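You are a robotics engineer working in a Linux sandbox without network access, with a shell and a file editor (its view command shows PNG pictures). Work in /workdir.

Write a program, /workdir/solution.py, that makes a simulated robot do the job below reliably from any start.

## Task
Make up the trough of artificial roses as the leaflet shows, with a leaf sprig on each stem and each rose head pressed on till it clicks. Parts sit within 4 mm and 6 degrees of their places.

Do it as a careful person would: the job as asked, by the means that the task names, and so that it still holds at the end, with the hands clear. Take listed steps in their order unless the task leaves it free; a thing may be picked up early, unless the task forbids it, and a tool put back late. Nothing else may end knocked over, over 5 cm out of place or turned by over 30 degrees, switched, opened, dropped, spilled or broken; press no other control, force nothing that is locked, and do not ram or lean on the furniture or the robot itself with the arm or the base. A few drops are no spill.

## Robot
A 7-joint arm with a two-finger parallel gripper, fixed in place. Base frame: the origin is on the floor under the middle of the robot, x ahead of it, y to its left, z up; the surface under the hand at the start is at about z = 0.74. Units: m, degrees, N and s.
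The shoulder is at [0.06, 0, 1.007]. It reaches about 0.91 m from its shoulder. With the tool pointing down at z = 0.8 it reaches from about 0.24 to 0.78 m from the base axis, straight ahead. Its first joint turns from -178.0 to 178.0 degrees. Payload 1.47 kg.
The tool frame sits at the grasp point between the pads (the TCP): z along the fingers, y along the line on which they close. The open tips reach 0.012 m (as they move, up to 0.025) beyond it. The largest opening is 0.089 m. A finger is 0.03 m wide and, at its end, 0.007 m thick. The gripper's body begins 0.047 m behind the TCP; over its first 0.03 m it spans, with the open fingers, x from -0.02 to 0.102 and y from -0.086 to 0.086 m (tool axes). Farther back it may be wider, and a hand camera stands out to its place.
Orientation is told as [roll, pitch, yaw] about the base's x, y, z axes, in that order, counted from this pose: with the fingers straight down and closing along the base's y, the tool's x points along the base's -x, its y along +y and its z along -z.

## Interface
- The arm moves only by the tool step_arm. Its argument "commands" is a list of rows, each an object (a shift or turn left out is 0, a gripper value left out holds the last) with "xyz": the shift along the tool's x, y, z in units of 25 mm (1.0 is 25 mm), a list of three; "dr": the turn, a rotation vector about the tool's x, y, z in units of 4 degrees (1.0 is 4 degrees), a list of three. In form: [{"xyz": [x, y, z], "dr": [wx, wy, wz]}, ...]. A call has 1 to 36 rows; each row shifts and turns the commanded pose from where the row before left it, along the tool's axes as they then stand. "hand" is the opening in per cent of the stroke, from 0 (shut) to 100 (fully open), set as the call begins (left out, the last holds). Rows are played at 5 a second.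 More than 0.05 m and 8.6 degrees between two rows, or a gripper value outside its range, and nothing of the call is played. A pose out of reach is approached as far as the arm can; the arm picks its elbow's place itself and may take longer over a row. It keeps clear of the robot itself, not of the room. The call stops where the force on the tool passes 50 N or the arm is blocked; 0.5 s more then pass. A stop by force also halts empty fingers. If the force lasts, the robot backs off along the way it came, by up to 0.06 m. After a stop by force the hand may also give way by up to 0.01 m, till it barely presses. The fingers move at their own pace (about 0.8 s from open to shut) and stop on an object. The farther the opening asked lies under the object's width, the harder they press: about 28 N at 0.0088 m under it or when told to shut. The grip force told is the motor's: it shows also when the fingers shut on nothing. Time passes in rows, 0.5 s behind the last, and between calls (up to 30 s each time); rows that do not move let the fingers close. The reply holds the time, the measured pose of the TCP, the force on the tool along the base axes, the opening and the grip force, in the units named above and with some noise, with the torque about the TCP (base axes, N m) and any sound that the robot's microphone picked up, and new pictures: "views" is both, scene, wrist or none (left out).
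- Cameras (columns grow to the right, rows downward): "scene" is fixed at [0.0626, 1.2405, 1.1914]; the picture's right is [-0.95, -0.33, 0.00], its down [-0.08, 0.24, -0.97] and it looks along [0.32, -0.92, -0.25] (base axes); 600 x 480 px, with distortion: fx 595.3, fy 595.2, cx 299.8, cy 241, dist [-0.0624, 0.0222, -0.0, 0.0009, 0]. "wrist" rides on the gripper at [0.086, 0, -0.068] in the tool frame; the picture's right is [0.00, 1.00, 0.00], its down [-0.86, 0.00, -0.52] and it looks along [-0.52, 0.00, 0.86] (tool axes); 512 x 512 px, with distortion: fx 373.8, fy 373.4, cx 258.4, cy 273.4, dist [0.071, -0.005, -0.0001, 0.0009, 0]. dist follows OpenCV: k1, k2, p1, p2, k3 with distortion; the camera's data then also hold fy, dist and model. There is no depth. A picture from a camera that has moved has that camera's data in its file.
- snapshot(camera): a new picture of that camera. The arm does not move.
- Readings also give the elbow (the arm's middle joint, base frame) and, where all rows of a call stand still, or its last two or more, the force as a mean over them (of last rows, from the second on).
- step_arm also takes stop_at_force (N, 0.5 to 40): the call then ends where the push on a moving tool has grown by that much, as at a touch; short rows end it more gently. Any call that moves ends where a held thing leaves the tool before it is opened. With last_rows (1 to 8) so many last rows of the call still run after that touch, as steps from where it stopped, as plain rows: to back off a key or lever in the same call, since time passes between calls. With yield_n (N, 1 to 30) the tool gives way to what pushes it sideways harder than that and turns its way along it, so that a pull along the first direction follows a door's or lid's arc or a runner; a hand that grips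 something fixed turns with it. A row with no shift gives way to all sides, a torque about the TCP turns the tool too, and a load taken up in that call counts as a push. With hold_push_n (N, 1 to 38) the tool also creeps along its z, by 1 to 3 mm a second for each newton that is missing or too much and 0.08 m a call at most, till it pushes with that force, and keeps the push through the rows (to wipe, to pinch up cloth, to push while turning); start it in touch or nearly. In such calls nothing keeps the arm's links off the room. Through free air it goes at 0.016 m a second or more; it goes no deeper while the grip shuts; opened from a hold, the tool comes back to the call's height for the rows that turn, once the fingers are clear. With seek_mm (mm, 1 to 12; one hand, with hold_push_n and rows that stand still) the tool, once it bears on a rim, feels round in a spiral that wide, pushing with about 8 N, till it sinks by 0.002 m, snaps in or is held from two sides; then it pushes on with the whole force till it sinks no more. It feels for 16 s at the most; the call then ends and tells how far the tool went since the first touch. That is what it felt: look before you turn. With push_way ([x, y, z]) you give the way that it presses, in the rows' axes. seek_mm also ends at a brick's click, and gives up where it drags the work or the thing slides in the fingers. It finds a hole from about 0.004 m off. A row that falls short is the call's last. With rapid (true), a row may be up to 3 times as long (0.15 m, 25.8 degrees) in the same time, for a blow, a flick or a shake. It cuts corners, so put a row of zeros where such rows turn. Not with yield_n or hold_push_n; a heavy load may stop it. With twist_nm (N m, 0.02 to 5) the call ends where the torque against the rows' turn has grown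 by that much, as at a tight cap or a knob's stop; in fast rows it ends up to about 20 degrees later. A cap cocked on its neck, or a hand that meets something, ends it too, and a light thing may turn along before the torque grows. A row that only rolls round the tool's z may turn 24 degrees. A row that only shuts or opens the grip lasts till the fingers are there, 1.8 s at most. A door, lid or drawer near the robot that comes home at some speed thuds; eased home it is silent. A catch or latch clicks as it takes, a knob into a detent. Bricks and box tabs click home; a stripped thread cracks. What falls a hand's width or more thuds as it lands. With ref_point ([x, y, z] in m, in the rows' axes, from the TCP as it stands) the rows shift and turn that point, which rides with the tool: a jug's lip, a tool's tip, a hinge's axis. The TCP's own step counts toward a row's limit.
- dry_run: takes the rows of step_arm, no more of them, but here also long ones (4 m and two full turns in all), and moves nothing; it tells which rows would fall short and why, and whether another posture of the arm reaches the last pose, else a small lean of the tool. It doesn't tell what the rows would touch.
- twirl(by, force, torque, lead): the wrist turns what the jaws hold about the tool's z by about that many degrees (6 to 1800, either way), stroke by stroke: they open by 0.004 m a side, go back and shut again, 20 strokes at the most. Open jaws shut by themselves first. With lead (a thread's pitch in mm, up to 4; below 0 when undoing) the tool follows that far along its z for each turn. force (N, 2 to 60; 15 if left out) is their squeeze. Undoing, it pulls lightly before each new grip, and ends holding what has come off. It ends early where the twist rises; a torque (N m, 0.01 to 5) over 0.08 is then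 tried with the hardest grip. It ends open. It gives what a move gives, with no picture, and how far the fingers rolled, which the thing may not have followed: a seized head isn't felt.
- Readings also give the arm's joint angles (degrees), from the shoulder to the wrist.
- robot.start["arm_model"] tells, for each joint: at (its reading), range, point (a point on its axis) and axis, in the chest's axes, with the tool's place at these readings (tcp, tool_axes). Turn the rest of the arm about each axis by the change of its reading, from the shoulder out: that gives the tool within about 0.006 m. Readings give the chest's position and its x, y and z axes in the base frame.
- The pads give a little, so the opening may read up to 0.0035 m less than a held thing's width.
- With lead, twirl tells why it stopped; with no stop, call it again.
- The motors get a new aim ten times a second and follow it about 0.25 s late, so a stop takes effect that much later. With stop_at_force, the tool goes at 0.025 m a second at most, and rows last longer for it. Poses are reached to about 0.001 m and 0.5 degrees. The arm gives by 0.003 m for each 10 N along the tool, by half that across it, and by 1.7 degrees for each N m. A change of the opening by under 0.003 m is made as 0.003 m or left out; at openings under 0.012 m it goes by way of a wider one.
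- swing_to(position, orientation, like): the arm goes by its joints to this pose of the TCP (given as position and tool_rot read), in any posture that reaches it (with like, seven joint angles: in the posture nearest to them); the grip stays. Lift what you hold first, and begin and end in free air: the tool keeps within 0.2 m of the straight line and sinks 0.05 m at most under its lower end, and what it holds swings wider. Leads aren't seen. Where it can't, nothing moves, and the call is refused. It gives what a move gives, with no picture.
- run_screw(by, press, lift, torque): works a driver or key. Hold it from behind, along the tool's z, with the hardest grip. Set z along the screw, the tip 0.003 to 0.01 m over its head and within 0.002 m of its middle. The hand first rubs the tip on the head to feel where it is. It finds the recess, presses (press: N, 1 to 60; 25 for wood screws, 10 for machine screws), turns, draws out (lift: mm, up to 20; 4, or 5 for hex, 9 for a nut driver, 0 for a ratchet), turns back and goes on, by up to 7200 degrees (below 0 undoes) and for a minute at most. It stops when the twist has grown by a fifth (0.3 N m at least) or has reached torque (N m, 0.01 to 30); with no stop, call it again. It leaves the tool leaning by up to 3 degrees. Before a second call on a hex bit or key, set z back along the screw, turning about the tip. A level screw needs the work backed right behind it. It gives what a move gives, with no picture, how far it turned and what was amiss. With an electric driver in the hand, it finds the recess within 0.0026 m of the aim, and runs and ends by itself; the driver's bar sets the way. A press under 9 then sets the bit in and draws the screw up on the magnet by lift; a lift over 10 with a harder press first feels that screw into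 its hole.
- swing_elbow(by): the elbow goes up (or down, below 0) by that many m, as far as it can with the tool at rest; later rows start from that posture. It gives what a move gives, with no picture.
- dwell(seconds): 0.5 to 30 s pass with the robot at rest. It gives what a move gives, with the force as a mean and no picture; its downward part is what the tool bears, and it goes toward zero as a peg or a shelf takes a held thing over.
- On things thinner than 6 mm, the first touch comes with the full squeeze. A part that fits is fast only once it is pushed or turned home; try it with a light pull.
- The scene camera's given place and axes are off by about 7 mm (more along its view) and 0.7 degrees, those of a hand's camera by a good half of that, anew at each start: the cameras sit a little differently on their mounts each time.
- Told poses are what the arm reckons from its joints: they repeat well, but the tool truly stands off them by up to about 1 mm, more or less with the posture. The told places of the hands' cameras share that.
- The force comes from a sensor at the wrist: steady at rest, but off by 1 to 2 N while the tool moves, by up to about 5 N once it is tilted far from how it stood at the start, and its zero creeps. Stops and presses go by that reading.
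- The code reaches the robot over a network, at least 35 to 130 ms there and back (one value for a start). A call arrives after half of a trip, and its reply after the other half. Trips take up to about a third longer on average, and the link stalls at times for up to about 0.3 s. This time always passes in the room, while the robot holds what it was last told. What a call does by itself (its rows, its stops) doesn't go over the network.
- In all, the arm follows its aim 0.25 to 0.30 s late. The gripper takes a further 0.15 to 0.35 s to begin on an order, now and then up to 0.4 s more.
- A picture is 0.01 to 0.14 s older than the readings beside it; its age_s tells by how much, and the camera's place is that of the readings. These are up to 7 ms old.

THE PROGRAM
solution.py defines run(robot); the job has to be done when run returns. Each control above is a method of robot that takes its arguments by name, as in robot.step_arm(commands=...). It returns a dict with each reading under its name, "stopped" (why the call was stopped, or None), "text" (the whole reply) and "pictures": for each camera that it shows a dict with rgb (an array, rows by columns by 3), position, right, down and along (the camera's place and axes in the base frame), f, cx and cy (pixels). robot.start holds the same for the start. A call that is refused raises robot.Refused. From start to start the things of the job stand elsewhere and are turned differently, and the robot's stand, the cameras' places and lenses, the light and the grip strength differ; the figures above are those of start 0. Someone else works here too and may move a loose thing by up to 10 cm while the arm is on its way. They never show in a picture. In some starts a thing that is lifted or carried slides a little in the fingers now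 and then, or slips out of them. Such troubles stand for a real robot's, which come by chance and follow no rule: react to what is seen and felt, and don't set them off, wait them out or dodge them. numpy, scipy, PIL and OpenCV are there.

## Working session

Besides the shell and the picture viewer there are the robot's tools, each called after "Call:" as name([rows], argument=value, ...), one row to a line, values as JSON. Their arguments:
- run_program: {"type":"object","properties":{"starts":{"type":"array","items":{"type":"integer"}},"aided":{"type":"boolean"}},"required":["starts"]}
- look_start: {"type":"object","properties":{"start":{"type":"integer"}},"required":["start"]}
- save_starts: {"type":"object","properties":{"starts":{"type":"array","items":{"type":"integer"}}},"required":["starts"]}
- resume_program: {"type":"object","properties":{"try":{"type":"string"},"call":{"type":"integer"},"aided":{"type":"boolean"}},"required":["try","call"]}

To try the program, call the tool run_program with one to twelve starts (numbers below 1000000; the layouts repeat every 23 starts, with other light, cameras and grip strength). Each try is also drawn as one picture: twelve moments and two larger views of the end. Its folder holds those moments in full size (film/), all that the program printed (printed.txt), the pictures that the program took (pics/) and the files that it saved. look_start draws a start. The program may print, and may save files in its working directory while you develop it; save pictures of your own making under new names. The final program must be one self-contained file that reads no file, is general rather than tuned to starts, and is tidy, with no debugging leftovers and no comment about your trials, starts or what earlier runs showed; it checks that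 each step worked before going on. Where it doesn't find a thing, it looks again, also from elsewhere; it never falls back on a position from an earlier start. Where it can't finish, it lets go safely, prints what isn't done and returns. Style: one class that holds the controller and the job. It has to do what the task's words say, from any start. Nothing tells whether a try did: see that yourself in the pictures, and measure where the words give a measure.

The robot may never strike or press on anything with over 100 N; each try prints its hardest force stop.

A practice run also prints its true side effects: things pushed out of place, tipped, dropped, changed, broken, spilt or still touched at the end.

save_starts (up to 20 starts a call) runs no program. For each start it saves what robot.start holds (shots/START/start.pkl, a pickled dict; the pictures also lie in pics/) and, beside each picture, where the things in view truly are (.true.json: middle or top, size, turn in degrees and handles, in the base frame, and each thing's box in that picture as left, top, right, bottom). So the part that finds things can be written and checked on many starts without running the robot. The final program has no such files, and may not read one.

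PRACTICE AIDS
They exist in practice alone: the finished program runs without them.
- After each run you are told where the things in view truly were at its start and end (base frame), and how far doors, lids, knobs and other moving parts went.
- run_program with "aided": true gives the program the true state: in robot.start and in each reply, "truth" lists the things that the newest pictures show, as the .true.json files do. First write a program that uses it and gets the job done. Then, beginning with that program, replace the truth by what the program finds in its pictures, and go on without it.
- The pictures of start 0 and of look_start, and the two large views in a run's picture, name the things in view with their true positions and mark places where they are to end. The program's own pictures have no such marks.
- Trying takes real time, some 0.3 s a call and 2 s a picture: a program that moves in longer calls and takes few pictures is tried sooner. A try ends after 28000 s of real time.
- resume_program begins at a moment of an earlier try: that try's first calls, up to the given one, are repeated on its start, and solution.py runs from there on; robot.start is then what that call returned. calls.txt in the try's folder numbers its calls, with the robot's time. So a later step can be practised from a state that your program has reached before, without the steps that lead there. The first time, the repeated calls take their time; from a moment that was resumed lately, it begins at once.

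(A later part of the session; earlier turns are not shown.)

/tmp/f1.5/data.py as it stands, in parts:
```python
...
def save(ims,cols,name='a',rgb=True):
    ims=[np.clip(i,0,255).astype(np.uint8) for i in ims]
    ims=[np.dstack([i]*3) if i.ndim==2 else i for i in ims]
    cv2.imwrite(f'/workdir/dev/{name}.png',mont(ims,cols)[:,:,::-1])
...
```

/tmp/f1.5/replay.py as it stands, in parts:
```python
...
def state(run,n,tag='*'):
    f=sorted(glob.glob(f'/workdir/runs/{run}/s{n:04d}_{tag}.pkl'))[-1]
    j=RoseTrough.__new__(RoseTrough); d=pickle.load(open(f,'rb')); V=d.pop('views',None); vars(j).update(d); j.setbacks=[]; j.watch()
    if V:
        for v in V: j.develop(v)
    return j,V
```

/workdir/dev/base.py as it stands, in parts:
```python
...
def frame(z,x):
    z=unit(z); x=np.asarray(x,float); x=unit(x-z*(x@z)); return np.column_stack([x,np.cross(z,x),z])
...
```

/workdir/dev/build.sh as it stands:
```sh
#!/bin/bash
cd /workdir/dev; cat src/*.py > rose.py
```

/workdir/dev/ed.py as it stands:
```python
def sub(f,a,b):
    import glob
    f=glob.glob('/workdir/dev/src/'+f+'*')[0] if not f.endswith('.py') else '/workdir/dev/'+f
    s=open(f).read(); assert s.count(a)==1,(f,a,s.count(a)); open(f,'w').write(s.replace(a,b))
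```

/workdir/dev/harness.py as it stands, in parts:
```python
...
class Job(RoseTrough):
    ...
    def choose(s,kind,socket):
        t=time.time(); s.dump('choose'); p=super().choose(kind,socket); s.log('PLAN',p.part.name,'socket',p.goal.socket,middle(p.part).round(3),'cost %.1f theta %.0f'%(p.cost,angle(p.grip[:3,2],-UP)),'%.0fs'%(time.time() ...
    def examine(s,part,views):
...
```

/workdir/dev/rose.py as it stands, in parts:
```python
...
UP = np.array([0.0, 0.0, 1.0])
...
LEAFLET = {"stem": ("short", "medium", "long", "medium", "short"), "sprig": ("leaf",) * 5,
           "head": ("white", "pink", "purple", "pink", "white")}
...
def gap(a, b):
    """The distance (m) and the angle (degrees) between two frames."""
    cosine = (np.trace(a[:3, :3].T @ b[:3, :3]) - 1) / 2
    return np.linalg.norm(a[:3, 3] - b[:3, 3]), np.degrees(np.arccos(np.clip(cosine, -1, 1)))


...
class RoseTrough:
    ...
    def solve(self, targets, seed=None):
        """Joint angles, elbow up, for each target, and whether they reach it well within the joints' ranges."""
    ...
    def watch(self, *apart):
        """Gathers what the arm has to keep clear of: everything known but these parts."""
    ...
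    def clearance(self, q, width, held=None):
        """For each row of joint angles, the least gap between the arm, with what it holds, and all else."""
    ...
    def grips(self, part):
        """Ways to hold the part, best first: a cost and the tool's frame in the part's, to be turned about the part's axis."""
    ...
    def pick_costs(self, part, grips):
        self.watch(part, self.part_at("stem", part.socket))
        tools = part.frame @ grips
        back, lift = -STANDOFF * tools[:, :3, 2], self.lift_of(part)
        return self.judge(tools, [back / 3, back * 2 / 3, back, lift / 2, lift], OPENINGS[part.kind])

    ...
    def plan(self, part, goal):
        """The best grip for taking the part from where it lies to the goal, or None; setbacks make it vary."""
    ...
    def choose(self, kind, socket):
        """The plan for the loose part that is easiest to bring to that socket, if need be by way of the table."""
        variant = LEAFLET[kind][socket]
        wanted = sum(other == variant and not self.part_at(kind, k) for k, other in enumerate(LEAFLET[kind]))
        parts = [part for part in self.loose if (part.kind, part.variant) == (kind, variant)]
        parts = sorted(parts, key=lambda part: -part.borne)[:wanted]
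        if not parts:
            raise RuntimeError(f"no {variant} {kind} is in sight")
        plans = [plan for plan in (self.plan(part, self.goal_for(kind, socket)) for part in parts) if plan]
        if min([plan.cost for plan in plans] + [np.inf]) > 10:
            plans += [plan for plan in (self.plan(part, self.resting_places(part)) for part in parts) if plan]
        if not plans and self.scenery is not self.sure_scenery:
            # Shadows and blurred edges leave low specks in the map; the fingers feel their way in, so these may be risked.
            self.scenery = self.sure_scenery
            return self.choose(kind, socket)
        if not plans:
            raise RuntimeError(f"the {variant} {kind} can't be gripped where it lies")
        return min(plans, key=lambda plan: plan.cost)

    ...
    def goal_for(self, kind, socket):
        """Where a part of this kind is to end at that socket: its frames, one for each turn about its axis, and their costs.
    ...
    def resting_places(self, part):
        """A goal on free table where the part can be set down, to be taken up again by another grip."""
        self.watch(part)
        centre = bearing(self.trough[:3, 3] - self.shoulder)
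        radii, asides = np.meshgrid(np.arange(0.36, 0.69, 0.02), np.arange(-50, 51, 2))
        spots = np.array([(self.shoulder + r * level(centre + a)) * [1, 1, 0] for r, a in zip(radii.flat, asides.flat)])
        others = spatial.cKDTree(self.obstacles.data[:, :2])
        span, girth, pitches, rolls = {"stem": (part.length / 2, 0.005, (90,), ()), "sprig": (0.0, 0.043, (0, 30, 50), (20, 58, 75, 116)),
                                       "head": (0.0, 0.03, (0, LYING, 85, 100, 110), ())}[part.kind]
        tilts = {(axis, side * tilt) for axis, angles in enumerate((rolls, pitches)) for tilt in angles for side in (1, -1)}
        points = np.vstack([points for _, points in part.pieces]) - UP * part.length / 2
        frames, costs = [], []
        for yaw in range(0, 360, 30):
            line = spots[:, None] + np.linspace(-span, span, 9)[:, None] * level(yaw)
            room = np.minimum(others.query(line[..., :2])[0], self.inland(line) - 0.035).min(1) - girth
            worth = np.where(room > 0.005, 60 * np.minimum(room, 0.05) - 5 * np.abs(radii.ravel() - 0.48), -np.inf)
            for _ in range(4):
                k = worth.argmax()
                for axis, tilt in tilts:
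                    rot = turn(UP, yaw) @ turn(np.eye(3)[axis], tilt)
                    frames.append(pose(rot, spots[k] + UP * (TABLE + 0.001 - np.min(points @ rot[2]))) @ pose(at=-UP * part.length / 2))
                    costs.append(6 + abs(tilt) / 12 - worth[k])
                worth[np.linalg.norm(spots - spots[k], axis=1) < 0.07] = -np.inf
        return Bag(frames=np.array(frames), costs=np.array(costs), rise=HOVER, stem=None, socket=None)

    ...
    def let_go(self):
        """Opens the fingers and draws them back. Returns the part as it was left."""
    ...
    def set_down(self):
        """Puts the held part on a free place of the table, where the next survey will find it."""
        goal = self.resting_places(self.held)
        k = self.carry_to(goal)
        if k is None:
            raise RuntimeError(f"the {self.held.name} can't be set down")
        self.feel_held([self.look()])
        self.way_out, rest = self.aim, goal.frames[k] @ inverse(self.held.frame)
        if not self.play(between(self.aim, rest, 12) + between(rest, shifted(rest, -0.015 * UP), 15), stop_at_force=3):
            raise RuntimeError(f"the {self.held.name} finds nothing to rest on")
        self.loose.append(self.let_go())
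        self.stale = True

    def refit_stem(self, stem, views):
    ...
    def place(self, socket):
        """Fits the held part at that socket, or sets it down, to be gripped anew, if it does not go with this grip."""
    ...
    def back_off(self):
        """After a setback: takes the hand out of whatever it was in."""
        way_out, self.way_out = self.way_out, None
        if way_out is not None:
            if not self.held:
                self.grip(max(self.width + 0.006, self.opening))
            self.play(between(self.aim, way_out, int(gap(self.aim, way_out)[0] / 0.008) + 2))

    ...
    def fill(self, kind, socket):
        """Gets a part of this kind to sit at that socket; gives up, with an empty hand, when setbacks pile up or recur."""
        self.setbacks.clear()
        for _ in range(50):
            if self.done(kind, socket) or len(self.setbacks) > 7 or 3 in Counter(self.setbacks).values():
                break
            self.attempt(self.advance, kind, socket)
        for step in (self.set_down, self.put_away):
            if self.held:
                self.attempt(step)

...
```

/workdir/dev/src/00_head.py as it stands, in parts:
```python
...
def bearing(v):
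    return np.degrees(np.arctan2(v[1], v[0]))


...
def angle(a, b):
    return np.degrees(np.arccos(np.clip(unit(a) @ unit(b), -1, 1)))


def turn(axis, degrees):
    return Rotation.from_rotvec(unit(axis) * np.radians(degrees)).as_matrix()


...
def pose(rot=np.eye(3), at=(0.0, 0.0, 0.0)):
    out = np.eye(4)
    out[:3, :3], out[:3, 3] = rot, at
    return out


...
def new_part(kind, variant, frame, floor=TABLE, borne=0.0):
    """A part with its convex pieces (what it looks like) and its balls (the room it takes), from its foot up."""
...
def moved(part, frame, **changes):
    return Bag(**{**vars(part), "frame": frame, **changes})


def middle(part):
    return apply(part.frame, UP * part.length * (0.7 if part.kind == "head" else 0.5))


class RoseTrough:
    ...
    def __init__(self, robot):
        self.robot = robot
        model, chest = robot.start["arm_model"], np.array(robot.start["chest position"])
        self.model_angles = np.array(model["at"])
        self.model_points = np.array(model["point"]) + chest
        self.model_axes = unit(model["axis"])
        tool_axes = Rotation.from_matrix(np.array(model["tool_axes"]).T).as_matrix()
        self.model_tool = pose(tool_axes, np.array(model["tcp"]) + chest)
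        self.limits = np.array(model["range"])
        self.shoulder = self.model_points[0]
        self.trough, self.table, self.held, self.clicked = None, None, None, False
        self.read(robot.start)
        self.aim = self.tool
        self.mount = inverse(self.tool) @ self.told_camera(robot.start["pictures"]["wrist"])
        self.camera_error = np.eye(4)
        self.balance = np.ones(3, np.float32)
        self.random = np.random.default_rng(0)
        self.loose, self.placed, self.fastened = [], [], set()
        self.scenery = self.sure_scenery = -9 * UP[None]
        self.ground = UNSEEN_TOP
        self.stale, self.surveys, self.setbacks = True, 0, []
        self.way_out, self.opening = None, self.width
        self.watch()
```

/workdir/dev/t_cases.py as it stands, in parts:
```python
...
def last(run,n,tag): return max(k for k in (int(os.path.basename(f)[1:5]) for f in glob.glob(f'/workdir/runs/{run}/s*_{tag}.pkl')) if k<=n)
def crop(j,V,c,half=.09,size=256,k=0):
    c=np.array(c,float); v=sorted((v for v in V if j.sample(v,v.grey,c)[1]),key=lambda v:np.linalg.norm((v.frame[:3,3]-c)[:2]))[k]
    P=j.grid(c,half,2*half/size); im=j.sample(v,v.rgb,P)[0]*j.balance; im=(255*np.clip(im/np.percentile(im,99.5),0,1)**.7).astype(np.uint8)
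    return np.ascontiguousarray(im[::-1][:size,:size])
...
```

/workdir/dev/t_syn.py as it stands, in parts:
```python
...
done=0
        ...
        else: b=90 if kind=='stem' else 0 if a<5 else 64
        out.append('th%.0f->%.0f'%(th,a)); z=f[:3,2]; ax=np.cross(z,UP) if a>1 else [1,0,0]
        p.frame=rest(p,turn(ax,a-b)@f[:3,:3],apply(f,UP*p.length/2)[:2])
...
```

```bash
cd /workdir/dev; python3 - <<'E'
from ed import sub
sub('80','if min([plan.cost for plan in plans] + [np.inf]) > 10:','if min([plan.cost for plan in plans] + [np.inf]) > 10 + 20 * self.detours:')
sub('80','''        self.loose.append(self.let_go())
        self.stale = True
''','''        self.loose.append(self.let_go())
        self.stale, self.detours = True, self.detours + 1
''')
sub('80','''        self.setbacks.clear()
        for _ in range(50):
            if self.done(kind, socket) or len(self.setbacks) > 7 or''','''        self.setbacks, self.detours = [], 0
        for _ in range(50):
            if self.done(kind, socket) or len(self.setbacks) + self.detours > 8 or''')
sub('80','''costs.append(6 + abs(tilt) / 12 - worth[k])''','''costs.append(6 + abs(tilt) / 12 - worth[k] + self.random.uniform(0, 2 * self.detours))''')
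sub('00','self.stale, self.surveys, self.setbacks = True, 0, []','self.stale, self.surveys, self.setbacks, self.detours = True, 0, [], 0')
sub('replay.py','j.setbacks=[];','j.setbacks=[]; j.detours=0; j.sure_scenery=getattr(j,"sure_scenery",j.scenery);')
sub('t_syn.py',"out.append('th%.0f->%.0f'%(th,a));","out.append('th%.0f->%.0f'%(th,a)); j.detours+=1;")
E
./build.sh; export OMP_NUM_THREADS=1 OPENBLAS_NUM_THREADS=1; (timeout 550 python3 t_syn.py sprig 58,116,180 1 9 > /tmp/a & timeout 550 python3 t_syn.py sprig 58,116,180 2 9 > /tmp/b; wait) 2>&1 | tail; cat /tmp/a /tmp/b | grep -v "tilt 58.*HOME" | cut -c1-150
```

```text
018_start12 306 k 4 tilt 58 [0.18 0.41] gap 13 NONE 4s
018_start13 442 k 1 tilt 116 [0.27 0.38] gap 9 th90->116 | th90->116 | th90->116 | th90->116 46s
018_start12 265 k 0 tilt 180 [0.4 0.5] gap 4 NONE 6s
018_start13 401 k 4 tilt 116 [0.39 0.32] gap 6 th120->116 | HOME th90 c22 12s
018_start12 348 k 1 tilt 180 [0.12 0.38] gap 3 th120->116 | HOME th90 c23 25s
018_start12 389 k 3 tilt 116 [0.23 0.33] gap 78 th90->116 | th90->116 | HOME th90 c30 24s
018_start3 570 k 3 tilt 180 [0.7  0.26] gap 51 th130->116 | HOME th90 c23 12s
018_start3 490 k 4 tilt 116 [0.51 0.07] gap 3 HOME th90 c16 6s
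018_start0 523 k 3 tilt 180 [0.69 0.07] gap 17 th120->116 | HOME th90 c22 15s
018_start3 608 k 2 tilt 116 [ 0.82 -0.  ] gap 2 th120->116 | th120->116 | HOME th90 c28 18s
018_start12 306 k 4 tilt 180 [0.13 0.37] gap 7 th120->116 | HOME th90 c24 25s
018_start13 312 k 4 tilt 116 [0.33 0.32] gap 76 HOME th90 c21 12s
018_start12 265 k 0 tilt 180 [0.36 0.55] gap 13 th130->116 | HOME th90 c27 10s
```

```bash
cd /workdir/runs; for d in 01[2-8]_* 020_* 022_*; do echo "$d: $(grep -h 'setback' $d/printed.txt | sort | uniq -c | sed 's/setback: //; s/  */ /g' | tr '\n' ';' | cut -c1-200)"; done | grep -v ": $"; ls 022_start24 | grep -v "^[os]0"; grep -l "left the tool" */calls.txt */log.txt 2>/dev/null
```

```text
014_start1:  2 no short stem is in sight; 1 no white head is in sight; 1 stopped in row 10: the force on the tool changed by as much as was asked; the commanded pose now lies on the row's line, as far along as th
014_start20:  12 the leaf sprig can't be gripped where it lies;
015_start1:  1 no leaf sprig is in sight; 1 stopped in row 2: the arm was blocked (arm near the robot's body); the commanded pose is now the measured one; 1 the leaf sprig can't be gripped where it lies; 1 the pi
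015_start10:  7 the leaf sprig has moved away from the fingers;
015_start2:  1 the pink head did not stay as it was set down;
015_start20:  1 the leaf sprig has moved away from the fingers;
018_start13:  1 the leaf sprig has moved away from the fingers;
018_start14:  14 the fingers did not close on the white head; 1 the leaf sprig has moved away from the fingers; 1 the trough is no longer where it was;
018_start3:  1 the medium stem has moved away from the fingers; 1 the short stem has moved away from the fingers;
020_start24:  13 no pink head is in sight; 1 stopped in row 7: the arm was blocked (arm near the robot's body); the commanded pose is now the measured one; 1 the long stem is not to be seen at its place; 1 the pin
020_start25:  1 the pink head did not stay as it was set down;
020_start26:  14 the short stem has moved away from the fingers;
020_start29:  1 something is in the fingers' way to the pink head; 1 the leaf sprig has moved away from the fingers; 3 the pink head did not stay as it was set down; 1 the pink head has moved away from the fingers
020_start31:  1 the white head has moved away from the fingers; 1 there is no clear way;
calls.txt
film
film.png
log.txt
pics
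printed.txt
solution.py
009_start9/log.txt
010_start14/log.txt
```

```bash
cd /workdir/runs; uniq -c 020_start24/printed.txt | cut -c1-140 | head -30; head -5 022_start24/calls.txt; grep -h "left the tool" 009_start9/log.txt 010_start14/log.txt | cut -c1-200; python3 - <<'E'
import re,glob
# slides seen in aided logs: shift of held part >2.5mm or >4deg
for f in sorted(glob.glob('/workdir/runs/0[12]*/log.txt')):
    if '019_' in f or '021_' in f: continue
    o=[]
    for l in open(f):
        m=re.search(r'^(\d+) .* held b(\S+) w(\S+) .*shift \[(\S+) (\S+) (\S+)\] (\S+)deg',l)
        if m and (abs(float(m[6]))>3 or float(m[7])>5 or abs(float(m[4]))>6): o.append('%s:w%s(%s,%s,%s°)'%(m[1],m[3],m[4],m[6],m[7]))
    if o: print(f.split('/')[3],*o[:6])
E
```

```text
      1 setback: the short stem slipped out of the fingers
      2 setback: the trough is no longer where it was
      1 setback: stopped in row 7: the arm was blocked (arm near the robot's body); the commanded pose is now the measured one
      4 setback: the trough is no longer where it was
      1 setback: the long stem is not to be seen at its place
      6 setback: there is no free place on the table
      1 setback: the pink head did not stay as it was set down
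      6 setback: no pink head is in sight
      1 setback: there is no free place on the table
      6 setback: the trough is no longer where it was
      1 setback: the short stem did not stay as it was set down
      7 setback: there is no free place on the table
      7 setback: no pink head is in sight
      1 not done: the short stem at socket 5
      1 not done: the long stem at socket 3
      1 not done: the leaf sprig at socket 5
      1 not done: the leaf sprig at socket 3
      1 not done: the white head at socket 5
      1 not done: the pink head at socket 4
      1 not done: the purple head at socket 3
1 1.2 s step_arm
2 2.7 s step_arm
3 2.9 s snapshot
4 5.0 s swing_to
5 7.0 s swing_to
   carry 121.1 [-80. 167. 327.] -180 0 [0.229, 0.529, 0.813] 0.0 stopped in row 4: the held thing left the tool; the commanded pose is now the measured one ['heard: thud, thud']
   up 265.1 [ -0. -10. 111.] 0 0 [0.506, 0.39, 0.75] 0.0 stopped in row 3: the held thing left the tool; the commanded pose is now the measured one []
014_start1 86:w5.7(-4.0,3.5,1.6°) 242:w5.7(-1.5,3.2,0.4°) 279:w5.7(-2.3,3.4,0.7°) 323:w5.7(-2.6,3.5,0.8°) 428:w5.7(0.7,-6.0,0.0°) 454:w6.0(-6.7,-7.6,2.6°)
014_start20 322:w12.9(-0.2,-1.7,7.8°) 373:w13.7(-0.9,3.5,1.5°) 417:w13.7(-1.0,3.8,1.3°) 1403:w13.7(-1.0,4.0,2.4°)
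014_start6 132:w5.6(-2.9,3.3,1.0°)
014_start7 122:w6.0(-4.2,-7.6,2.0°) 133:w6.0(2.5,6.4,1.1°) 164:w6.0(-8.8,4.2,3.2°) 176:w6.0(6.1,-1.9,2.5°)
015_start1 223:w5.7(-16.9,-1.2,8.9°) 225:w5.7(16.1,1.2,8.6°) 239:w5.7(-17.9,-1.4,9.2°) 262:w6.0(-11.2,-0.5,4.6°) 264:w6.0(10.7,0.5,4.4°) 594:w6.0(-12.5,-0.8,5.2°)
015_start10 92:w6.0(-8.8,-0.3,4.5°) 94:w6.0(8.4,0.2,4.6°) 198:w6.0(-14.1,-0.7,6.7°) 223:w6.0(-7.9,-0.2,4.4°) 225:w6.0(7.9,0.1,4.5°) 240:w6.0(-14.5,-0.7,7.2°)
015_start2 96:w5.8(-11.7,-0.5,5.9°) 98:w5.8(10.5,0.5,5.6°) 200:w5.8(-15.3,-0.8,7.5°) 225:w5.8(-12.3,-0.7,6.0°) 227:w5.8(11.0,0.6,5.6°) 241:w5.8(-15.9,-1.1,8.7°)
015_start20 101:w5.6(-9.9,-0.4,5.1°) 103:w5.6(8.0,0.4,4.4°) 215:w5.6(-15.7,-1.1,8.2°) 239:w5.6(-9.9,-0.4,5.0°) 241:w5.6(8.3,0.3,4.4°) 267:w5.6(-15.0,-1.1,8.1°)
016_start17 448:w12.8(0.6,-0.7,6.6°) 645:w41.2(0.8,-3.2,0.3°)
018_start0 507:w12.8(-0.1,-2.2,6.1°)
018_start12 165:w6.1(-9.1,-1.7,4.5°) 174:w6.1(9.3,1.8,4.6°)
018_start13 247:w6.0(-8.5,-1.7,3.1°) 255:w6.0(6.7,1.4,2.5°)
018_start14 453:w12.9(0.3,-0.2,6.2°) 669:w14.0(-0.5,0.9,6.1°) 747:w41.2(1.0,10.2,0.2°) 1292:w41.2(-0.9,-3.4,0.0°)
018_start15 241:w6.1(-6.9,-1.3,2.6°) 249:w6.1(6.2,1.2,2.3°)
018_start5 276:w6.0(-6.5,-1.2,2.3°)
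022_start24 415:w12.9(0.2,-0.2,6.2°) 457:w13.9(-0.3,-0.7,5.7°) 811:w41.1(-1.4,-3.4,0.2°)
022_start52 249:w6.1(-11.3,-2.3,4.3°) 257:w6.1(10.7,2.1,4.2°)
```

```bash
cd /workdir/dev; cat > flags.py <<'E'
import os
N=int(os.getcwd().split('start')[1]) if 'start' in os.getcwd() else 0
DROPS={'sprig':2,'head':1} if N%2 else {'stem':1,'head':1}
NOPRESS=()
E
python3 - <<'E'
from ed import sub
sub('harness.py',"'%.0fs'%(time.time()-t)); return p","'%.0fs'%(time.time()-t),'bold'*(s.scenery is s.sure_scenery)); return p")
E
python3 -c "import harness"
```

```text
(no output)
```

Call:
run_program(starts=[33,34,35,36,47,48], aided=true)

```text
start 33: the program ran to its end; ended at 2638 s after 2166 calls; force stops 0; side effects: rose head2 on the floor; picture: runs/023_start33/film.png
truly, at the start (base frame, m): white flower trough middle [0.428, 0.491, 0.777], turned -48.0 degrees; short stem middle [0.191, 0.593, 0.814], turned -45.0 degrees; leaf sprig middle [0.457, 0.193, 0.75], turned 147.0 degrees; medium stem middle [0.234, 0.636, 0.826], turned -45.0 degrees; leaf sprig middle [0.544, 0.187, 0.75], turned 140.0 degrees; long stem middle [0.32, 0.72, 0.839], turned -45.0 degrees; leaf sprig middle [0.385, 0.371, 0.75], turned 100.0 degrees; medium stem middle [0.277, 0.678, 0.826], turned -45.0 degrees; leaf sprig middle [0.272, 0.397, 0.75], turned -155.0 degrees; short stem middle [0.147, 0.55, 0.813], turned -45.0 degrees; leaf sprig middle [0.636, 0.445, 0.75], turned -153.0 degrees; white rose head middle [0.309, 0.808, 0.762], turned 3.0 degrees; pink rose head middle [0.027, 0.577, 0.762], turned -97.0 degrees; purple rose head middle [0.14, 0.654, 0.776], turned 35.0 degrees; pink rose head middle [0.443, 0.654, 0.762], turned 42.0 degrees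; white rose head middle [0.18, 0.495, 0.762], turned 73.0 degrees
truly, at the end (base frame, m): white flower trough middle [0.428, 0.491, 0.777], turned -48.0 degrees; short stem middle [0.334, 0.594, 0.841], turned -63.0 degrees; leaf sprig middle [0.474, 0.439, 0.886], turned 43.0 degrees; medium stem middle [0.381, 0.542, 0.854], turned -62.0 degrees; leaf sprig middle [0.522, 0.386, 0.861], turned -137.0 degrees; long stem middle [0.428, 0.491, 0.866], turned -62.0 degrees; leaf sprig middle [0.381, 0.542, 0.886], turned 43.0 degrees; medium stem middle [0.474, 0.439, 0.854], turned -78.0 degrees; leaf sprig middle [0.334, 0.594, 0.861], turned -137.0 degrees; short stem middle [0.521, 0.386, 0.841], turned -93.0 degrees; leaf sprig middle [0.428, 0.49, 0.911], turned -137.0 degrees; white rose head middle [0.522, 0.386, 0.919], turned -31.0 degrees; pink rose head middle [0.382, 0.542, 0.944], turned -130.0 degrees; purple rose head middle [0.085, 0.712, 0.017], turned -118.0 degrees; pink rose head middle [0.443, 0.654, 0.762], turned 42.0 degrees; white rose head middle [0.334, 0.594, 0.919], turned 56.0 degrees
setback: the leaf sprig was let fall
setback: the leaf sprig was let fall
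setback: the pink head can't be gripped where it lies
setback: the pink head can't be gripped where it lies
setback: the pink head can't be gripped where it lies
setback: the purple head was let fall
setback: no purple head is in sight
setback: no purple head is in sight
setback: no purple head is in sight
setback: the pink head can't be gripped where it lies
setback: the pink head can't be gripped where it lies
setback: the pink head can't be gripped where it lies
setback: no purple head is in sight
setback: no purple head is in sight
setback: no purple head is in sight
not done: the pink head at socket 4
not done: the purple head at socket 3

start 34: the program ran to its end; ended at 1714 s after 1400 calls; force stops 0; side effects: none; picture: runs/023_start34/film.png
truly, at the start (base frame, m): white flower trough middle [0.433, 0.377, 0.777], turned -45.0 degrees; short stem middle [0.227, 0.487, 0.814], turned -45.0 degrees; leaf sprig middle [0.407, 0.151, 0.75], turned 92.0 degrees; medium stem middle [0.27, 0.529, 0.826], turned -45.0 degrees; leaf sprig middle [0.608, 0.121, 0.751], turned 144.0 degrees; long stem middle [0.355, 0.614, 0.839], turned -45.0 degrees; leaf sprig middle [0.496, 0.187, 0.751], turned 143.0 degrees; medium stem middle [0.312, 0.572, 0.826], turned -45.0 degrees; leaf sprig middle [0.645, 0.263, 0.764], turned -46.0 degrees; short stem middle [0.182, 0.444, 0.813], turned -45.0 degrees; leaf sprig middle [0.368, 0.286, 0.75], turned -79.0 degrees; white rose head middle [0.38, 0.704, 0.762], turned -1.0 degrees; pink rose head middle [0.231, 0.305, 0.762], turned -95.0 degrees; purple rose head middle [0.226, 0.409, 0.762], turned 44.0 degrees; pink rose head middle [0.489, 0.545, 0.762], turned 111.0 degrees; white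 rose head middle [0.2, 0.591, 0.776], turned 117.0 degrees
truly, at the end (base frame, m): white flower trough middle [0.433, 0.377, 0.777], turned -45.0 degrees; short stem middle [0.334, 0.476, 0.841], turned -59.0 degrees; leaf sprig middle [0.531, 0.278, 0.861], turned 44.0 degrees; medium stem middle [0.482, 0.328, 0.854], turned -75.0 degrees; leaf sprig middle [0.334, 0.476, 0.861], turned -136.0 degrees; long stem middle [0.433, 0.377, 0.866], turned -75.0 degrees; leaf sprig middle [0.483, 0.327, 0.886], turned -135.0 degrees; medium stem middle [0.384, 0.427, 0.854], turned -61.0 degrees; leaf sprig middle [0.433, 0.377, 0.911], turned 45.0 degrees; short stem middle [0.532, 0.278, 0.841], turned 12.0 degrees; leaf sprig middle [0.383, 0.427, 0.886], turned -137.0 degrees; white rose head middle [0.334, 0.476, 0.919], turned 45.0 degrees; pink rose head middle [0.384, 0.427, 0.944], turned -95.0 degrees; purple rose head middle [0.433, 0.377, 0.969], turned 4.0 degrees; pink rose head middle [0.483, 0.327, 0.944], turned 96.0 degrees; white rose head middle [0.291, 0.507, 0.772], turned 104.0 degrees
setback: the short stem was let fall
setback: the leaf sprig has moved away from the fingers
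setback: the white head was let fall
setback: the white head is no longer where it was
setback: the white head is no longer where it was
setback: the white head is no longer where it was
setback: the white head is no longer where it was
setback: the white head is no longer where it was
setback: the white head is no longer where it was
not done: the white head at socket 5

start 35: the program ran to its end; ended at 1482 s after 1214 calls; force stops 0; side effects: none; picture: runs/023_start35/film.png
truly, at the start (base frame, m): white flower trough middle [0.274, 0.508, 0.777], turned -45.0 degrees; short stem middle [0.131, 0.657, 0.814], turned -46.0 degrees; leaf sprig middle [0.254, 0.364, 0.75], turned 108.0 degrees; medium stem middle [0.175, 0.698, 0.826], turned -46.0 degrees; leaf sprig middle [0.353, 0.213, 0.751], turned 38.0 degrees; long stem middle [0.262, 0.781, 0.839], turned -46.0 degrees; leaf sprig middle [0.107, 0.366, 0.75], turned -63.0 degrees; medium stem middle [0.218, 0.739, 0.826], turned -46.0 degrees; leaf sprig middle [0.485, 0.3, 0.754], turned 125.0 degrees; short stem middle [0.086, 0.615, 0.813], turned -46.0 degrees; leaf sprig middle [0.418, 0.508, 0.75], turned 44.0 degrees; white rose head middle [0.262, 0.687, 0.762], turned -141.0 degrees; pink rose head middle [0.079, 0.461, 0.762], turned -176.0 degrees; purple rose head middle [0.148, 0.424, 0.762], turned -109.0 degrees; pink rose head middle [0.104, 0.786, 0.762], turned -138.0 degrees; white rose head middle [-0.016, 0.676, 0.776], turned 169.0 degrees
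truly, at the end (base frame, m): white flower trough middle [0.274, 0.508, 0.777], turned -45.0 degrees; short stem middle [0.373, 0.409, 0.841], turned -76.0 degrees; leaf sprig middle [0.373, 0.408, 0.861], turned 45.0 degrees; medium stem middle [0.225, 0.557, 0.854], turned -46.0 degrees; leaf sprig middle [0.324, 0.457, 0.886], turned 45.0 degrees; long stem middle [0.274, 0.508, 0.866], turned -61.0 degrees; leaf sprig middle [0.176, 0.606, 0.861], turned -137.0 degrees; medium stem middle [0.324, 0.458, 0.854], turned -64.0 degrees; leaf sprig middle [0.225, 0.557, 0.886], turned -137.0 degrees; short stem middle [0.175, 0.607, 0.841], turned -58.0 degrees; leaf sprig middle [0.286, 0.677, 0.75], turned -130.0 degrees; white rose head middle [0.373, 0.408, 0.919], turned -171.0 degrees; pink rose head middle [0.225, 0.557, 0.944], turned 170.0 degrees; purple rose head middle [0.148, 0.424, 0.762], turned -109.0 degrees; pink rose head middle [0.324, 0.458, 0.944], turned -168.0 degrees; white rose head middle [0.176, 0.607, 0.919], turned 154.0 degrees
setback: the leaf sprig was let fall
setback: the leaf sprig was let fall
setback: something is in the fingers' way to the leaf sprig
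setback: the fingers did not close on the leaf sprig
setback: the fingers did not close on the leaf sprig
setback: the fingers did not close on the leaf sprig
setback: the leaf sprig can't be gripped where it lies
setback: the leaf sprig can't be gripped where it lies
setback: the leaf sprig can't be gripped where it lies
not done: the leaf sprig at socket 3
not done: the purple head at socket 3

start 36: the program ran to its end; ended at 1629 s after 1247 calls; force stops 0; side effects: none; picture: runs/023_start36/film.png
truly, at the start (base frame, m): white flower trough middle [0.349, 0.458, 0.777], turned 155.0 degrees; short stem middle [0.156, 0.558, 0.814], turned -45.0 degrees; leaf sprig middle [0.511, 0.127, 0.75], turned -118.0 degrees; medium stem middle [0.199, 0.6, 0.826], turned -45.0 degrees; leaf sprig middle [0.356, 0.203, 0.75], turned -54.0 degrees; long stem middle [0.284, 0.685, 0.839], turned -45.0 degrees; leaf sprig middle [0.61, 0.381, 0.764], turned 107.0 degrees; medium stem middle [0.241, 0.643, 0.826], turned -45.0 degrees; leaf sprig middle [0.273, 0.308, 0.75], turned -29.0 degrees; short stem middle [0.112, 0.515, 0.813], turned -45.0 degrees; leaf sprig middle [0.556, 0.249, 0.752], turned -136.0 degrees; white rose head middle [0.382, 0.629, 0.762], turned -26.0 degrees; pink rose head middle [0.045, 0.609, 0.762], turned -165.0 degrees; purple rose head middle [0.13, 0.657, 0.776], turned 29.0 degrees; pink rose head middle [0.27, 0.791, 0.776], turned 20.0 degrees; white rose head middle [0.179, 0.722, 0.776], turned 20.0 degrees
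truly, at the end (base frame, m): white flower trough middle [0.349, 0.458, 0.777], turned 155.0 degrees; short stem middle [0.222, 0.517, 0.841], turned -55.0 degrees; leaf sprig middle [0.221, 0.517, 0.861], turned -115.0 degrees; medium stem middle [0.412, 0.428, 0.854], turned 29.0 degrees; leaf sprig middle [0.285, 0.487, 0.886], turned 65.0 degrees; long stem middle [0.348, 0.458, 0.866], turned -55.0 degrees; leaf sprig middle [0.348, 0.458, 0.911], turned 63.0 degrees; medium stem middle [0.285, 0.487, 0.854], turned -55.0 degrees; leaf sprig middle [0.475, 0.399, 0.861], turned 65.0 degrees; short stem middle [0.475, 0.399, 0.841], turned -85.0 degrees; leaf sprig middle [0.412, 0.429, 0.886], turned -114.0 degrees; white rose head middle [0.284, 0.613, 0.762], turned 1.0 degrees; pink rose head middle [0.286, 0.487, 0.944], turned 170.0 degrees; purple rose head middle [0.348, 0.458, 0.969], turned 5.0 degrees; pink rose head middle [0.412, 0.429, 0.944], turned 11.0 degrees; white rose head middle [0.222, 0.517, 0.919], turned 39.0 degrees
setback: the medium stem was let fall
setback: the white head was let fall
setback: the white head can't be gripped where it lies
setback: the white head can't be gripped where it lies
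setback: the white head can't be gripped where it lies
setback: the white head can't be gripped where it lies
setback: the white head can't be gripped where it lies
setback: the white head can't be gripped where it lies
not done: the white head at socket 5

start 47: the program ran to its end; ended at 2254 s after 1848 calls; force stops 0; side effects: none; picture: runs/023_start47/film.png
truly, at the start (base frame, m): white flower trough middle [0.356, 0.382, 0.777], turned -152.0 degrees; short stem middle [0.085, 0.558, 0.814], turned -45.0 degrees; leaf sprig middle [0.402, 0.15, 0.754], turned 144.0 degrees; medium stem middle [0.128, 0.6, 0.826], turned -45.0 degrees; leaf sprig middle [0.414, 0.229, 0.764], turned -45.0 degrees; long stem middle [0.214, 0.685, 0.839], turned -45.0 degrees; leaf sprig middle [0.479, 0.24, 0.756], turned -36.0 degrees; medium stem middle [0.171, 0.643, 0.826], turned -45.0 degrees; leaf sprig middle [0.359, 0.105, 0.75], turned -47.0 degrees; short stem middle [0.041, 0.515, 0.813], turned -45.0 degrees; leaf sprig middle [0.515, 0.33, 0.764], turned 161.0 degrees; white rose head middle [-0.059, 0.514, 0.762], turned -66.0 degrees; pink rose head middle [0.161, 0.487, 0.762], turned -85.0 degrees; purple rose head middle [0.1, 0.402, 0.762], turned -136.0 degrees; pink rose head middle [0.229, 0.788, 0.762], turned -71.0 degrees; white rose head middle [0.258, 0.644, 0.762], turned -141.0 degrees
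truly, at the end (base frame, m): white flower trough middle [0.356, 0.382, 0.777], turned -152.0 degrees; short stem middle [0.232, 0.316, 0.841], turned -77.0 degrees; leaf sprig middle [0.443, 0.363, 0.751], turned -131.0 degrees; medium stem middle [0.294, 0.349, 0.854], turned -77.0 degrees; leaf sprig middle [0.293, 0.349, 0.886], turned -63.0 degrees; long stem middle [0.355, 0.382, 0.866], turned -62.0 degrees; leaf sprig middle [0.232, 0.316, 0.861], turned -60.0 degrees; medium stem middle [0.417, 0.416, 0.854], turned -93.0 degrees; leaf sprig middle [0.479, 0.447, 0.861], turned -59.0 degrees; short stem middle [0.479, 0.448, 0.841], turned -92.0 degrees; leaf sprig middle [0.416, 0.417, 0.886], turned -64.0 degrees; white rose head middle [0.479, 0.448, 0.919], turned -112.0 degrees; pink rose head middle [0.416, 0.418, 0.944], turned -116.0 degrees; purple rose head middle [0.1, 0.402, 0.762], turned -136.0 degrees; pink rose head middle [0.293, 0.349, 0.944], turned -18.0 degrees; white rose head middle [0.232, 0.316, 0.919], turned -159.0 degrees
setback: the leaf sprig was let fall
setback: the leaf sprig was let fall
setback: the leaf sprig can't be gripped where it lies
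setback: the leaf sprig can't be gripped where it lies
setback: the leaf sprig can't be gripped where it lies
setback: the pink head was let fall
setback: the leaf sprig can't be gripped where it lies
setback: the leaf sprig can't be gripped where it lies
setback: the leaf sprig can't be gripped where it lies
not done: the leaf sprig at socket 3
not done: the purple head at socket 3

start 48: the program ran to its end; ended at 1592 s after 1243 calls; force stops 0; side effects: none; picture: runs/023_start48/film.png
truly, at the start (base frame, m): white flower trough middle [0.546, 0.351, 0.777], turned -57.0 degrees; short stem middle [0.298, 0.416, 0.814], turned -45.0 degrees; leaf sprig middle [0.43, 0.191, 0.75], turned -44.0 degrees; medium stem middle [0.34, 0.459, 0.826], turned -45.0 degrees; leaf sprig middle [0.61, 0.07, 0.764], turned -51.0 degrees; long stem middle [0.426, 0.544, 0.839], turned -45.0 degrees; leaf sprig middle [0.699, 0.077, 0.752], turned -86.0 degrees; medium stem middle [0.383, 0.501, 0.826], turned -45.0 degrees; leaf sprig middle [0.541, 0.078, 0.754], turned -55.0 degrees; short stem middle [0.253, 0.373, 0.813], turned -45.0 degrees; leaf sprig middle [0.572, -0.026, 0.75], turned -108.0 degrees; white rose head middle [0.313, 0.337, 0.762], turned -11.0 degrees; pink rose head middle [0.171, 0.411, 0.776], turned -3.0 degrees; purple rose head middle [0.212, 0.454, 0.776], turned 37.0 degrees; pink rose head middle [0.387, 0.654, 0.762], turned 156.0 degrees; white rose head middle [0.44, 0.663, 0.762], turned 41.0 degrees
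truly, at the end (base frame, m): white flower trough middle [0.546, 0.351, 0.777], turned -57.0 degrees; short stem middle [0.622, 0.233, 0.841], turned 11.0 degrees; leaf sprig middle [0.471, 0.469, 0.861], turned 33.0 degrees; medium stem middle [0.509, 0.409, 0.854], turned -57.0 degrees; leaf sprig middle [0.583, 0.292, 0.886], turned -147.0 degrees; long stem middle [0.546, 0.35, 0.866], turned -72.0 degrees; leaf sprig middle [0.546, 0.351, 0.911], turned 32.0 degrees; medium stem middle [0.584, 0.292, 0.854], turned -72.0 degrees; leaf sprig middle [0.509, 0.409, 0.886], turned 32.0 degrees; short stem middle [0.471, 0.468, 0.841], turned -57.0 degrees; leaf sprig middle [0.621, 0.233, 0.861], turned -147.0 degrees; white rose head middle [0.471, 0.468, 0.919], turned -9.0 degrees; pink rose head middle [0.584, 0.292, 0.944], turned 138.0 degrees; purple rose head middle [0.546, 0.35, 0.969], turned -6.0 degrees; pink rose head middle [0.509, 0.409, 0.944], turned -77.0 degrees; white rose head middle [0.622, 0.233, 0.919], turned 0.0 degrees
setback: the short stem was let fall
setback: there is no clear way
setback: the pink head was let fall
the trough is made up
```

```bash
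cd /workdir/dev; grep -E "PLAN.*head|MAP|examine.*head|PRINT" ../runs/023_start33/log.txt | cut -c1-150 | head -24; grep -h "PLAN pink" ../runs/015_start10/log.txt
```

```text
70 72s MAP 24 loose 15 [('white head', [0.31, 0.81, 0.77], 0.74, 1)] cam [-2.5 2.1 -6.3] trough [427.1 491.2 809.4]
402 512s PRINT setback: the leaf sprig was let fall 
476 577s MAP 36 loose 7 [('white head', [0.31, 0.81, 0.77], 0.72, 0)] cam [-2.5 2.1 -6.3] trough [427.1 491.0 809.4]
534 681s PRINT setback: the leaf sprig was let fall 
585 729s MAP 24 loose 6 [] cam [-2.5 2.1 -6.3] trough [427.0 491.2 809.5]
624 796s PLAN white head socket 0 [0.179 0.495 0.771] cost 0.3 theta 0 2s 
633 808s  examine 4 white head b0.96 err[-0.5 0.7 0.3] tilt0.7/0
676 854s PLAN white head socket 4 [0.308 0.809 0.769] cost 4.0 theta 40 3s 
685 866s  examine 4 white head b0.85 err[-1.0 0.1 1.3] tilt0.8/0
729 918s PLAN pink head socket 1 [0.027 0.577 0.77 ] cost 0.0 theta 0 3s 
739 929s  examine 4 pink head b0.96 err[0.0 0.5 0.1] tilt0.3/0
783 976s PRINT setback: the pink head can't be gripped where it lies 
858 1070s MAP 36 loose 2 [] cam [-2.5 2.1 -6.3] trough [427.1 491.0 809.4]
858 1070s PRINT setback: the pink head can't be gripped where it lies 
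908 1144s MAP 24 loose 2 [] cam [-2.5 2.1 -6.3] trough [427.1 491.2 809.6]
908 1144s PRINT setback: the pink head can't be gripped where it lies 
984 1242s MAP 36 loose 2 [] cam [-2.5 2.1 -6.3] trough [427.0 491.1 809.2]
984 1242s PLAN purple head socket 2 [0.139 0.654 0.784] cost 1.4 theta 0 3s 
996 1280s  examine 4 purple head b0.98 err[0.0 0.3 0.7] tilt0.3/0
1006 1297s PRINT setback: the purple head was let fall 
1058 1346s MAP 24 loose 1 [] cam [-2.5 2.1 -6.3] trough [427.1 491.2 809.5]
1134 1424s MAP 36 loose 1 [] cam [-2.5 2.1 -6.3] trough [427.1 491.1 809.2]
1134 1424s PRINT setback: no purple head is in sight 
1184 1490s MAP 24 loose 1 [] cam [-2.5 2.1 -6.3] trough [427.0 491.2 809.4]
888 1055s PLAN pink head socket 1 [0.026 0.577 0.772] cost 0.0 theta 0 2s
942 1108s PLAN pink head socket 3 [0.442 0.655 0.772] cost 2.7 theta 10 1s
```

```bash
cd /workdir/dev; cat > t_v.py <<'E'
"""top view of the obstacle map about a point: t_v.py RUN n x y z half"""
from t_cases import *
def top(run,n,c,half=.16,size=400):
    j,_=state(run,last(run,n,'choose'),'choose'); _,V=state(run,last(run,n,'map'),'map'); c=np.array(c)
    im=crop(j,V,c,half,size); o=j.scenery[np.abs(j.scenery-c)[:,:2].max(1)<half]; o=o[np.argsort(o[:,2])]; im2=im.copy()
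    for (x,y),z in zip((o-c)[:,:2]/(2*half)*size,o[:,2]):
        col=cv2.applyColorMap(np.uint8([[np.clip((z-TABLE)/.2*255,0,255)]]),cv2.COLORMAP_JET)[0,0][::-1].tolist(); cv2.circle(im2,(int(size/2+x),int(size/2-y)),1,col,-1)
    return j,V,im,im2
if __name__=='__main__':
    ims=[]
    for a in sys.argv[1:]:
        run,n,*c=a.split(','); ims+=top(run,int(n),list(map(float,c)))[2:]
    save(ims,4 if len(ims)>4 else 2)
E
python3 t_v.py 023_start33,783,.443,.654,.76 015_start10,942,.443,.654,.76
```

```text
(no output)
```

View /workdir/dev/a.png

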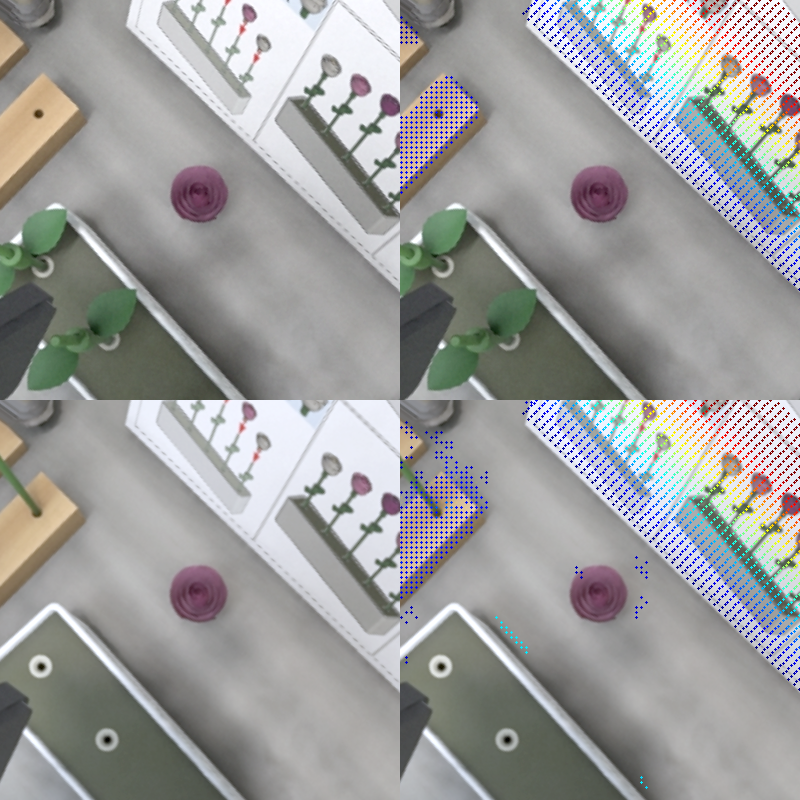

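```bash
cd /workdir/dev; cat > t_blk.py <<'E'
from t_cases import *
run='023_start33'; spins=np.array([pose(turn(UP,a)) for a in range(0,360,15)])
for n in (585,676,729,783):
    j,_=state(run,last(run,n,'choose'),'choose'); p=min(j.loose,key=lambda p:np.linalg.norm(middle(p)-[.443,.654,.77]))
    ok=[]
    for c,g in j.grips(p):
        if angle(g[:3,2],-UP)<61:
            pc=j.pick_costs(p,spins@g)[0]
            if np.isfinite(pc).any(): ok.append((round(angle(g[:3,2],-UP)),round(c+pc.min(),1)))
    print(n,[(q.socket) for q in j.placed if q.kind=='head'],len(ok),sorted(ok,key=lambda e:e[1])[:6])
# why: best clearance over grips regardless of the limit
best=[]
j.watch(p)
for c,g in j.grips(p):
    T=p.frame@spins@g; q,ok=j.solve(T); cl=j.clearance(q,.054)
    for k in range(24): best.append((ok[k],round(cl[k]*1000,1),round(angle(g[:3,2],-UP)),round(bearing(T[k][:3,0])),q[k].round().tolist()))
print(sorted([b for b in best if b[0]],key=lambda b:-b[1])[:3]); print(sorted([b for b in best if not b[0] and b[2]<40],key=lambda b:-b[1])[:4]); print(j.limits.tolist())
E
python3 t_blk.py
```

```text
585 [] 13 [(10, np.float64(2.9)), (10, np.float64(3.2)), (10, np.float64(4.0)), (10, np.float64(4.2)), (10, np.float64(4.6)), (10, np.float64(4.6))]
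676 [0] 7 [(10, np.float64(3.3)), (10, np.float64(4.6)), (10, np.float64(5.5)), (10, np.float64(5.8)), (10, np.float64(6.7)), (10, np.float64(6.9))]
729 [0, 4] 7 [(10, np.float64(3.3)), (10, np.float64(4.6)), (10, np.float64(5.5)), (10, np.float64(5.8)), (10, np.float64(6.7)), (10, np.float64(6.9))]
783 [0, 4, 1] 0 []
[(np.True_, np.float64(-4.5), 20, 180, [65.0, 68.0, 0.0, 44.0, -21.0, 61.0, -105.0]), (np.True_, np.float64(-4.5), 20, 0, [65.0, 68.0, 0.0, 44.0, -21.0, 61.0, 75.0]), (np.True_, np.float64(-6.9), 20, 0, [65.0, 72.0, 0.0, 36.0, -20.0, 64.0, 72.0])]
[(np.False_, np.float64(3.0), 20, 165, [65.0, 80.0, 0.0, 20.0, -21.0, 76.0, -95.0]), (np.False_, np.float64(-1.1), 20, -15, [65.0, 75.0, 0.0, 29.0, -21.0, 71.0, 86.0]), (np.False_, np.float64(-1.7), 20, -15, [66.0, 77.0, 0.0, 26.0, -21.0, 73.0, 86.0]), (np.False_, np.float64(-3.0), 20, -15, [65.0, 81.0, 0.0, 20.0, -20.0, 77.0, 84.0])]
[[-175.0, 175.0], [-116.0, 118.0], [-175.0, 175.0], [-3.0, 181.0], [-175.0, 175.0], [-95.0, 178.0], [-175.0, 175.0]]
```

```bash
cd /workdir/dev; python3 - <<'E'
from ed import sub
sub('70','''    def plan(self, part, goal):
        """The best grip for taking the part from where it lies to the goal, or None; setbacks make it vary."""
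        spins = np.array([pose(turn(UP, a)) for a in range(0, 360, 15)])
''','''    def ease_of(self, part):
        """The least cost of picking the part up where it lies."""
        best = np.inf
        for cost, grip in self.grips(part):
            if cost >= best:
                break
            best = min(best, cost + self.pick_costs(part, spun(np.eye(4)) @ grip)[0].min())
        return best

    def plan(self, part, goal):
        """The best grip for taking the part from where it lies to the goal, or None; setbacks make it vary."""
        spins = spun(np.eye(4))
''')
sub('00','''def lathe(*profile):''','''def spun(frame, step=15):
    """The frame turned once round its own z, in such steps."""
    return np.array([frame @ pose(turn(UP, a)) for a in range(0, 360, step)])


def lathe(*profile):''')
sub('80','''        turns = np.arange(0, 360, 30 if kind == "sprig" else 15)
        frames = np.array([seat @ pose(turn(UP, a)) for a in turns])
        return Bag(frames=frames, costs=10.0 * (kind == "sprig") * (turns % 180 > 0), rise''','''        frames, costs = (spun(seat, 30), 10.0 * (np.arange(12) % 6 > 0)) if kind == "sprig" else (spun(seat), 0.0)
        return Bag(frames=frames, costs=costs, rise''')
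sub('80','''    def choose(self, kind, socket):
        """The plan for the loose part that is easiest to bring to that socket, if need be by way of the table."""
''','''    def hemmed_in(self, kind, socket):
        """A loose part that would be much harder to get at once this place of the trough is filled, or None."""
        seat = self.goal_for(kind, socket).frames[0]
        near = [part for part in self.loose if part.kind != "stem" and gap(part.frame, seat)[0] < 0.3]
        self.placed.append(moved(new_part(kind, LEAFLET[kind][socket], seat), seat, socket=socket))
        later = [self.ease_of(part) for part in near]
        self.placed.pop()
        return next((part for part, cost in zip(near, later) if cost > 9 and self.ease_of(part) < cost - 4), None)

    def choose(self, kind, socket):
        """The plan for the loose part that is easiest to bring to that socket, if need be by way of the table.

        A part that would get hemmed in goes first: to the socket if it suits, else to a free place.
        """
''')
sub('80','''        plans = [plan for plan in (self.plan(part, self.goal_for(kind, socket)) for part in parts) if plan]
''','''        urgent = None if self.setbacks or self.detours > 1 else self.hemmed_in(kind, socket)
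        if urgent:
            suits = (urgent.kind, urgent.variant) == (kind, variant)
            plan = suits and self.plan(urgent, self.goal_for(kind, socket)) or self.plan(urgent, self.resting_places(urgent))
            if plan:
                return plan
        plans = [plan for plan in (self.plan(part, self.goal_for(kind, socket)) for part in parts) if plan]
''')
sub('80','''        elif self.held:
            self.place(socket)
''','''        elif self.held and (self.held.kind, self.held.variant) == (kind, LEAFLET[kind][socket]):
            self.place(socket)
        elif self.held:
            self.set_down()
''')
E
./build.sh; cat data.py | head -30; cat t_find.py | head -12
```

```text
import pickle,glob,numpy as np,cv2,importlib,sys
from types import SimpleNamespace as Bag
import rose
from rose import *
from montage import mont
def survey(s):
    f=glob.glob(f'/workdir/runs/0[01][089]_start{s}/survey.pkl')[0]
    d=pickle.load(open(f,'rb'))
    j=RoseTrough(Bag(start=d['start']))
    V=[Bag(**v) for v in d['views']]
    T=getattr(V[-1],'truth',d['truth'])
    return j,V,T
def save(ims,cols,name='a',rgb=True):
    ims=[np.clip(i,0,255).astype(np.uint8) for i in ims]
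    ims=[np.dstack([i]*3) if i.ndim==2 else i for i in ims]
    cv2.imwrite(f'/workdir/dev/{name}.png',mont(ims,cols)[:,:,::-1])
def overlay(j,v,part,zoom=None,size=300,half=None,reach=.0012):
    c=j.pixels(v,middle(part)); sc=v.lens[0,0]/np.linalg.norm(middle(part)-v.frame[:3,3])
    half=half or {'stem':.07,'sprig':.05,'head':.035}[part.kind]; z=size/(2*half*sc)
    M=np.array([[z,0,size/2-z*c[0]],[0,z,size/2-z*c[1]]])
    im=cv2.warpAffine(v.rgb*j.balance,M,(size,size),flags=cv2.INTER_CUBIC); im=(255*np.clip(im/max(60,np.percentile(im,99)),0,1)**.7).astype(np.uint8)
    e=j.edges(v,part,reach)
    if e:
        for p,w,o in zip(j.pixels(v,e.points),e.worth,e.offset):
            q=(M@[*p,1]*16).astype(int); cv2.circle(im,tuple(map(int,q)),14,(255,255,0) if w>.5 and abs(o)<1+.0007*e.scale else (255,0,0),-1,cv2.LINE_AA,4)
    return im
def ready(s):
    j,V,T=survey(s); j.set_balance(V)
    for v in V: j.develop(v)
    j.trough=j.find_trough(V); j.calibrate(V); return j,V,T
from t_scene import *
def cmp(parts,T,verbose=False):
    out=[]; T=[t for t in T if any(k in t['name'] for k in('stem','sprig','head'))]; used=set()
    for p in parts:
        c=apply(p.frame,UP*p.length/2); C=[t for t in T if p.kind in t['name']]; t=min(C,key=lambda t:np.linalg.norm(c-t['centre'])); e=(c-t['centre'])*1000
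        tilt=angle(p.frame[:3,2],UP); dy=wrap(bearing(p.frame[:3,0])-t['yaw'],180) if p.kind=='sprig' else 0
        d=np.linalg.norm(e); extra=' t'+str(np.round(getattr(p,'tint',[]),2)) if p.kind=='head' else ''
        if d>20: out.append(f'FALSE {p.name} {c.round(2)} b{p.borne:.2f} tilt{tilt:.0f}'+extra); continue
        used.add(id(t)); p.true=t; p.err=e
        if verbose or d>4.5 or abs(tilt-t['tilt'])>8 or abs(dy)>3 or p.borne<.6 or p.variant not in t['name']: out.append(f"{p.name}/{t['name'][:6]} e{e.round()} tilt{tilt:.0f}/{t['tilt']} y{dy:.0f} b{p.borne:.2f}")
    return out+[f"MISS {t['name']} {t['centre']}" for t in T if id(t) not in used]
if __name__=='__main__':
```

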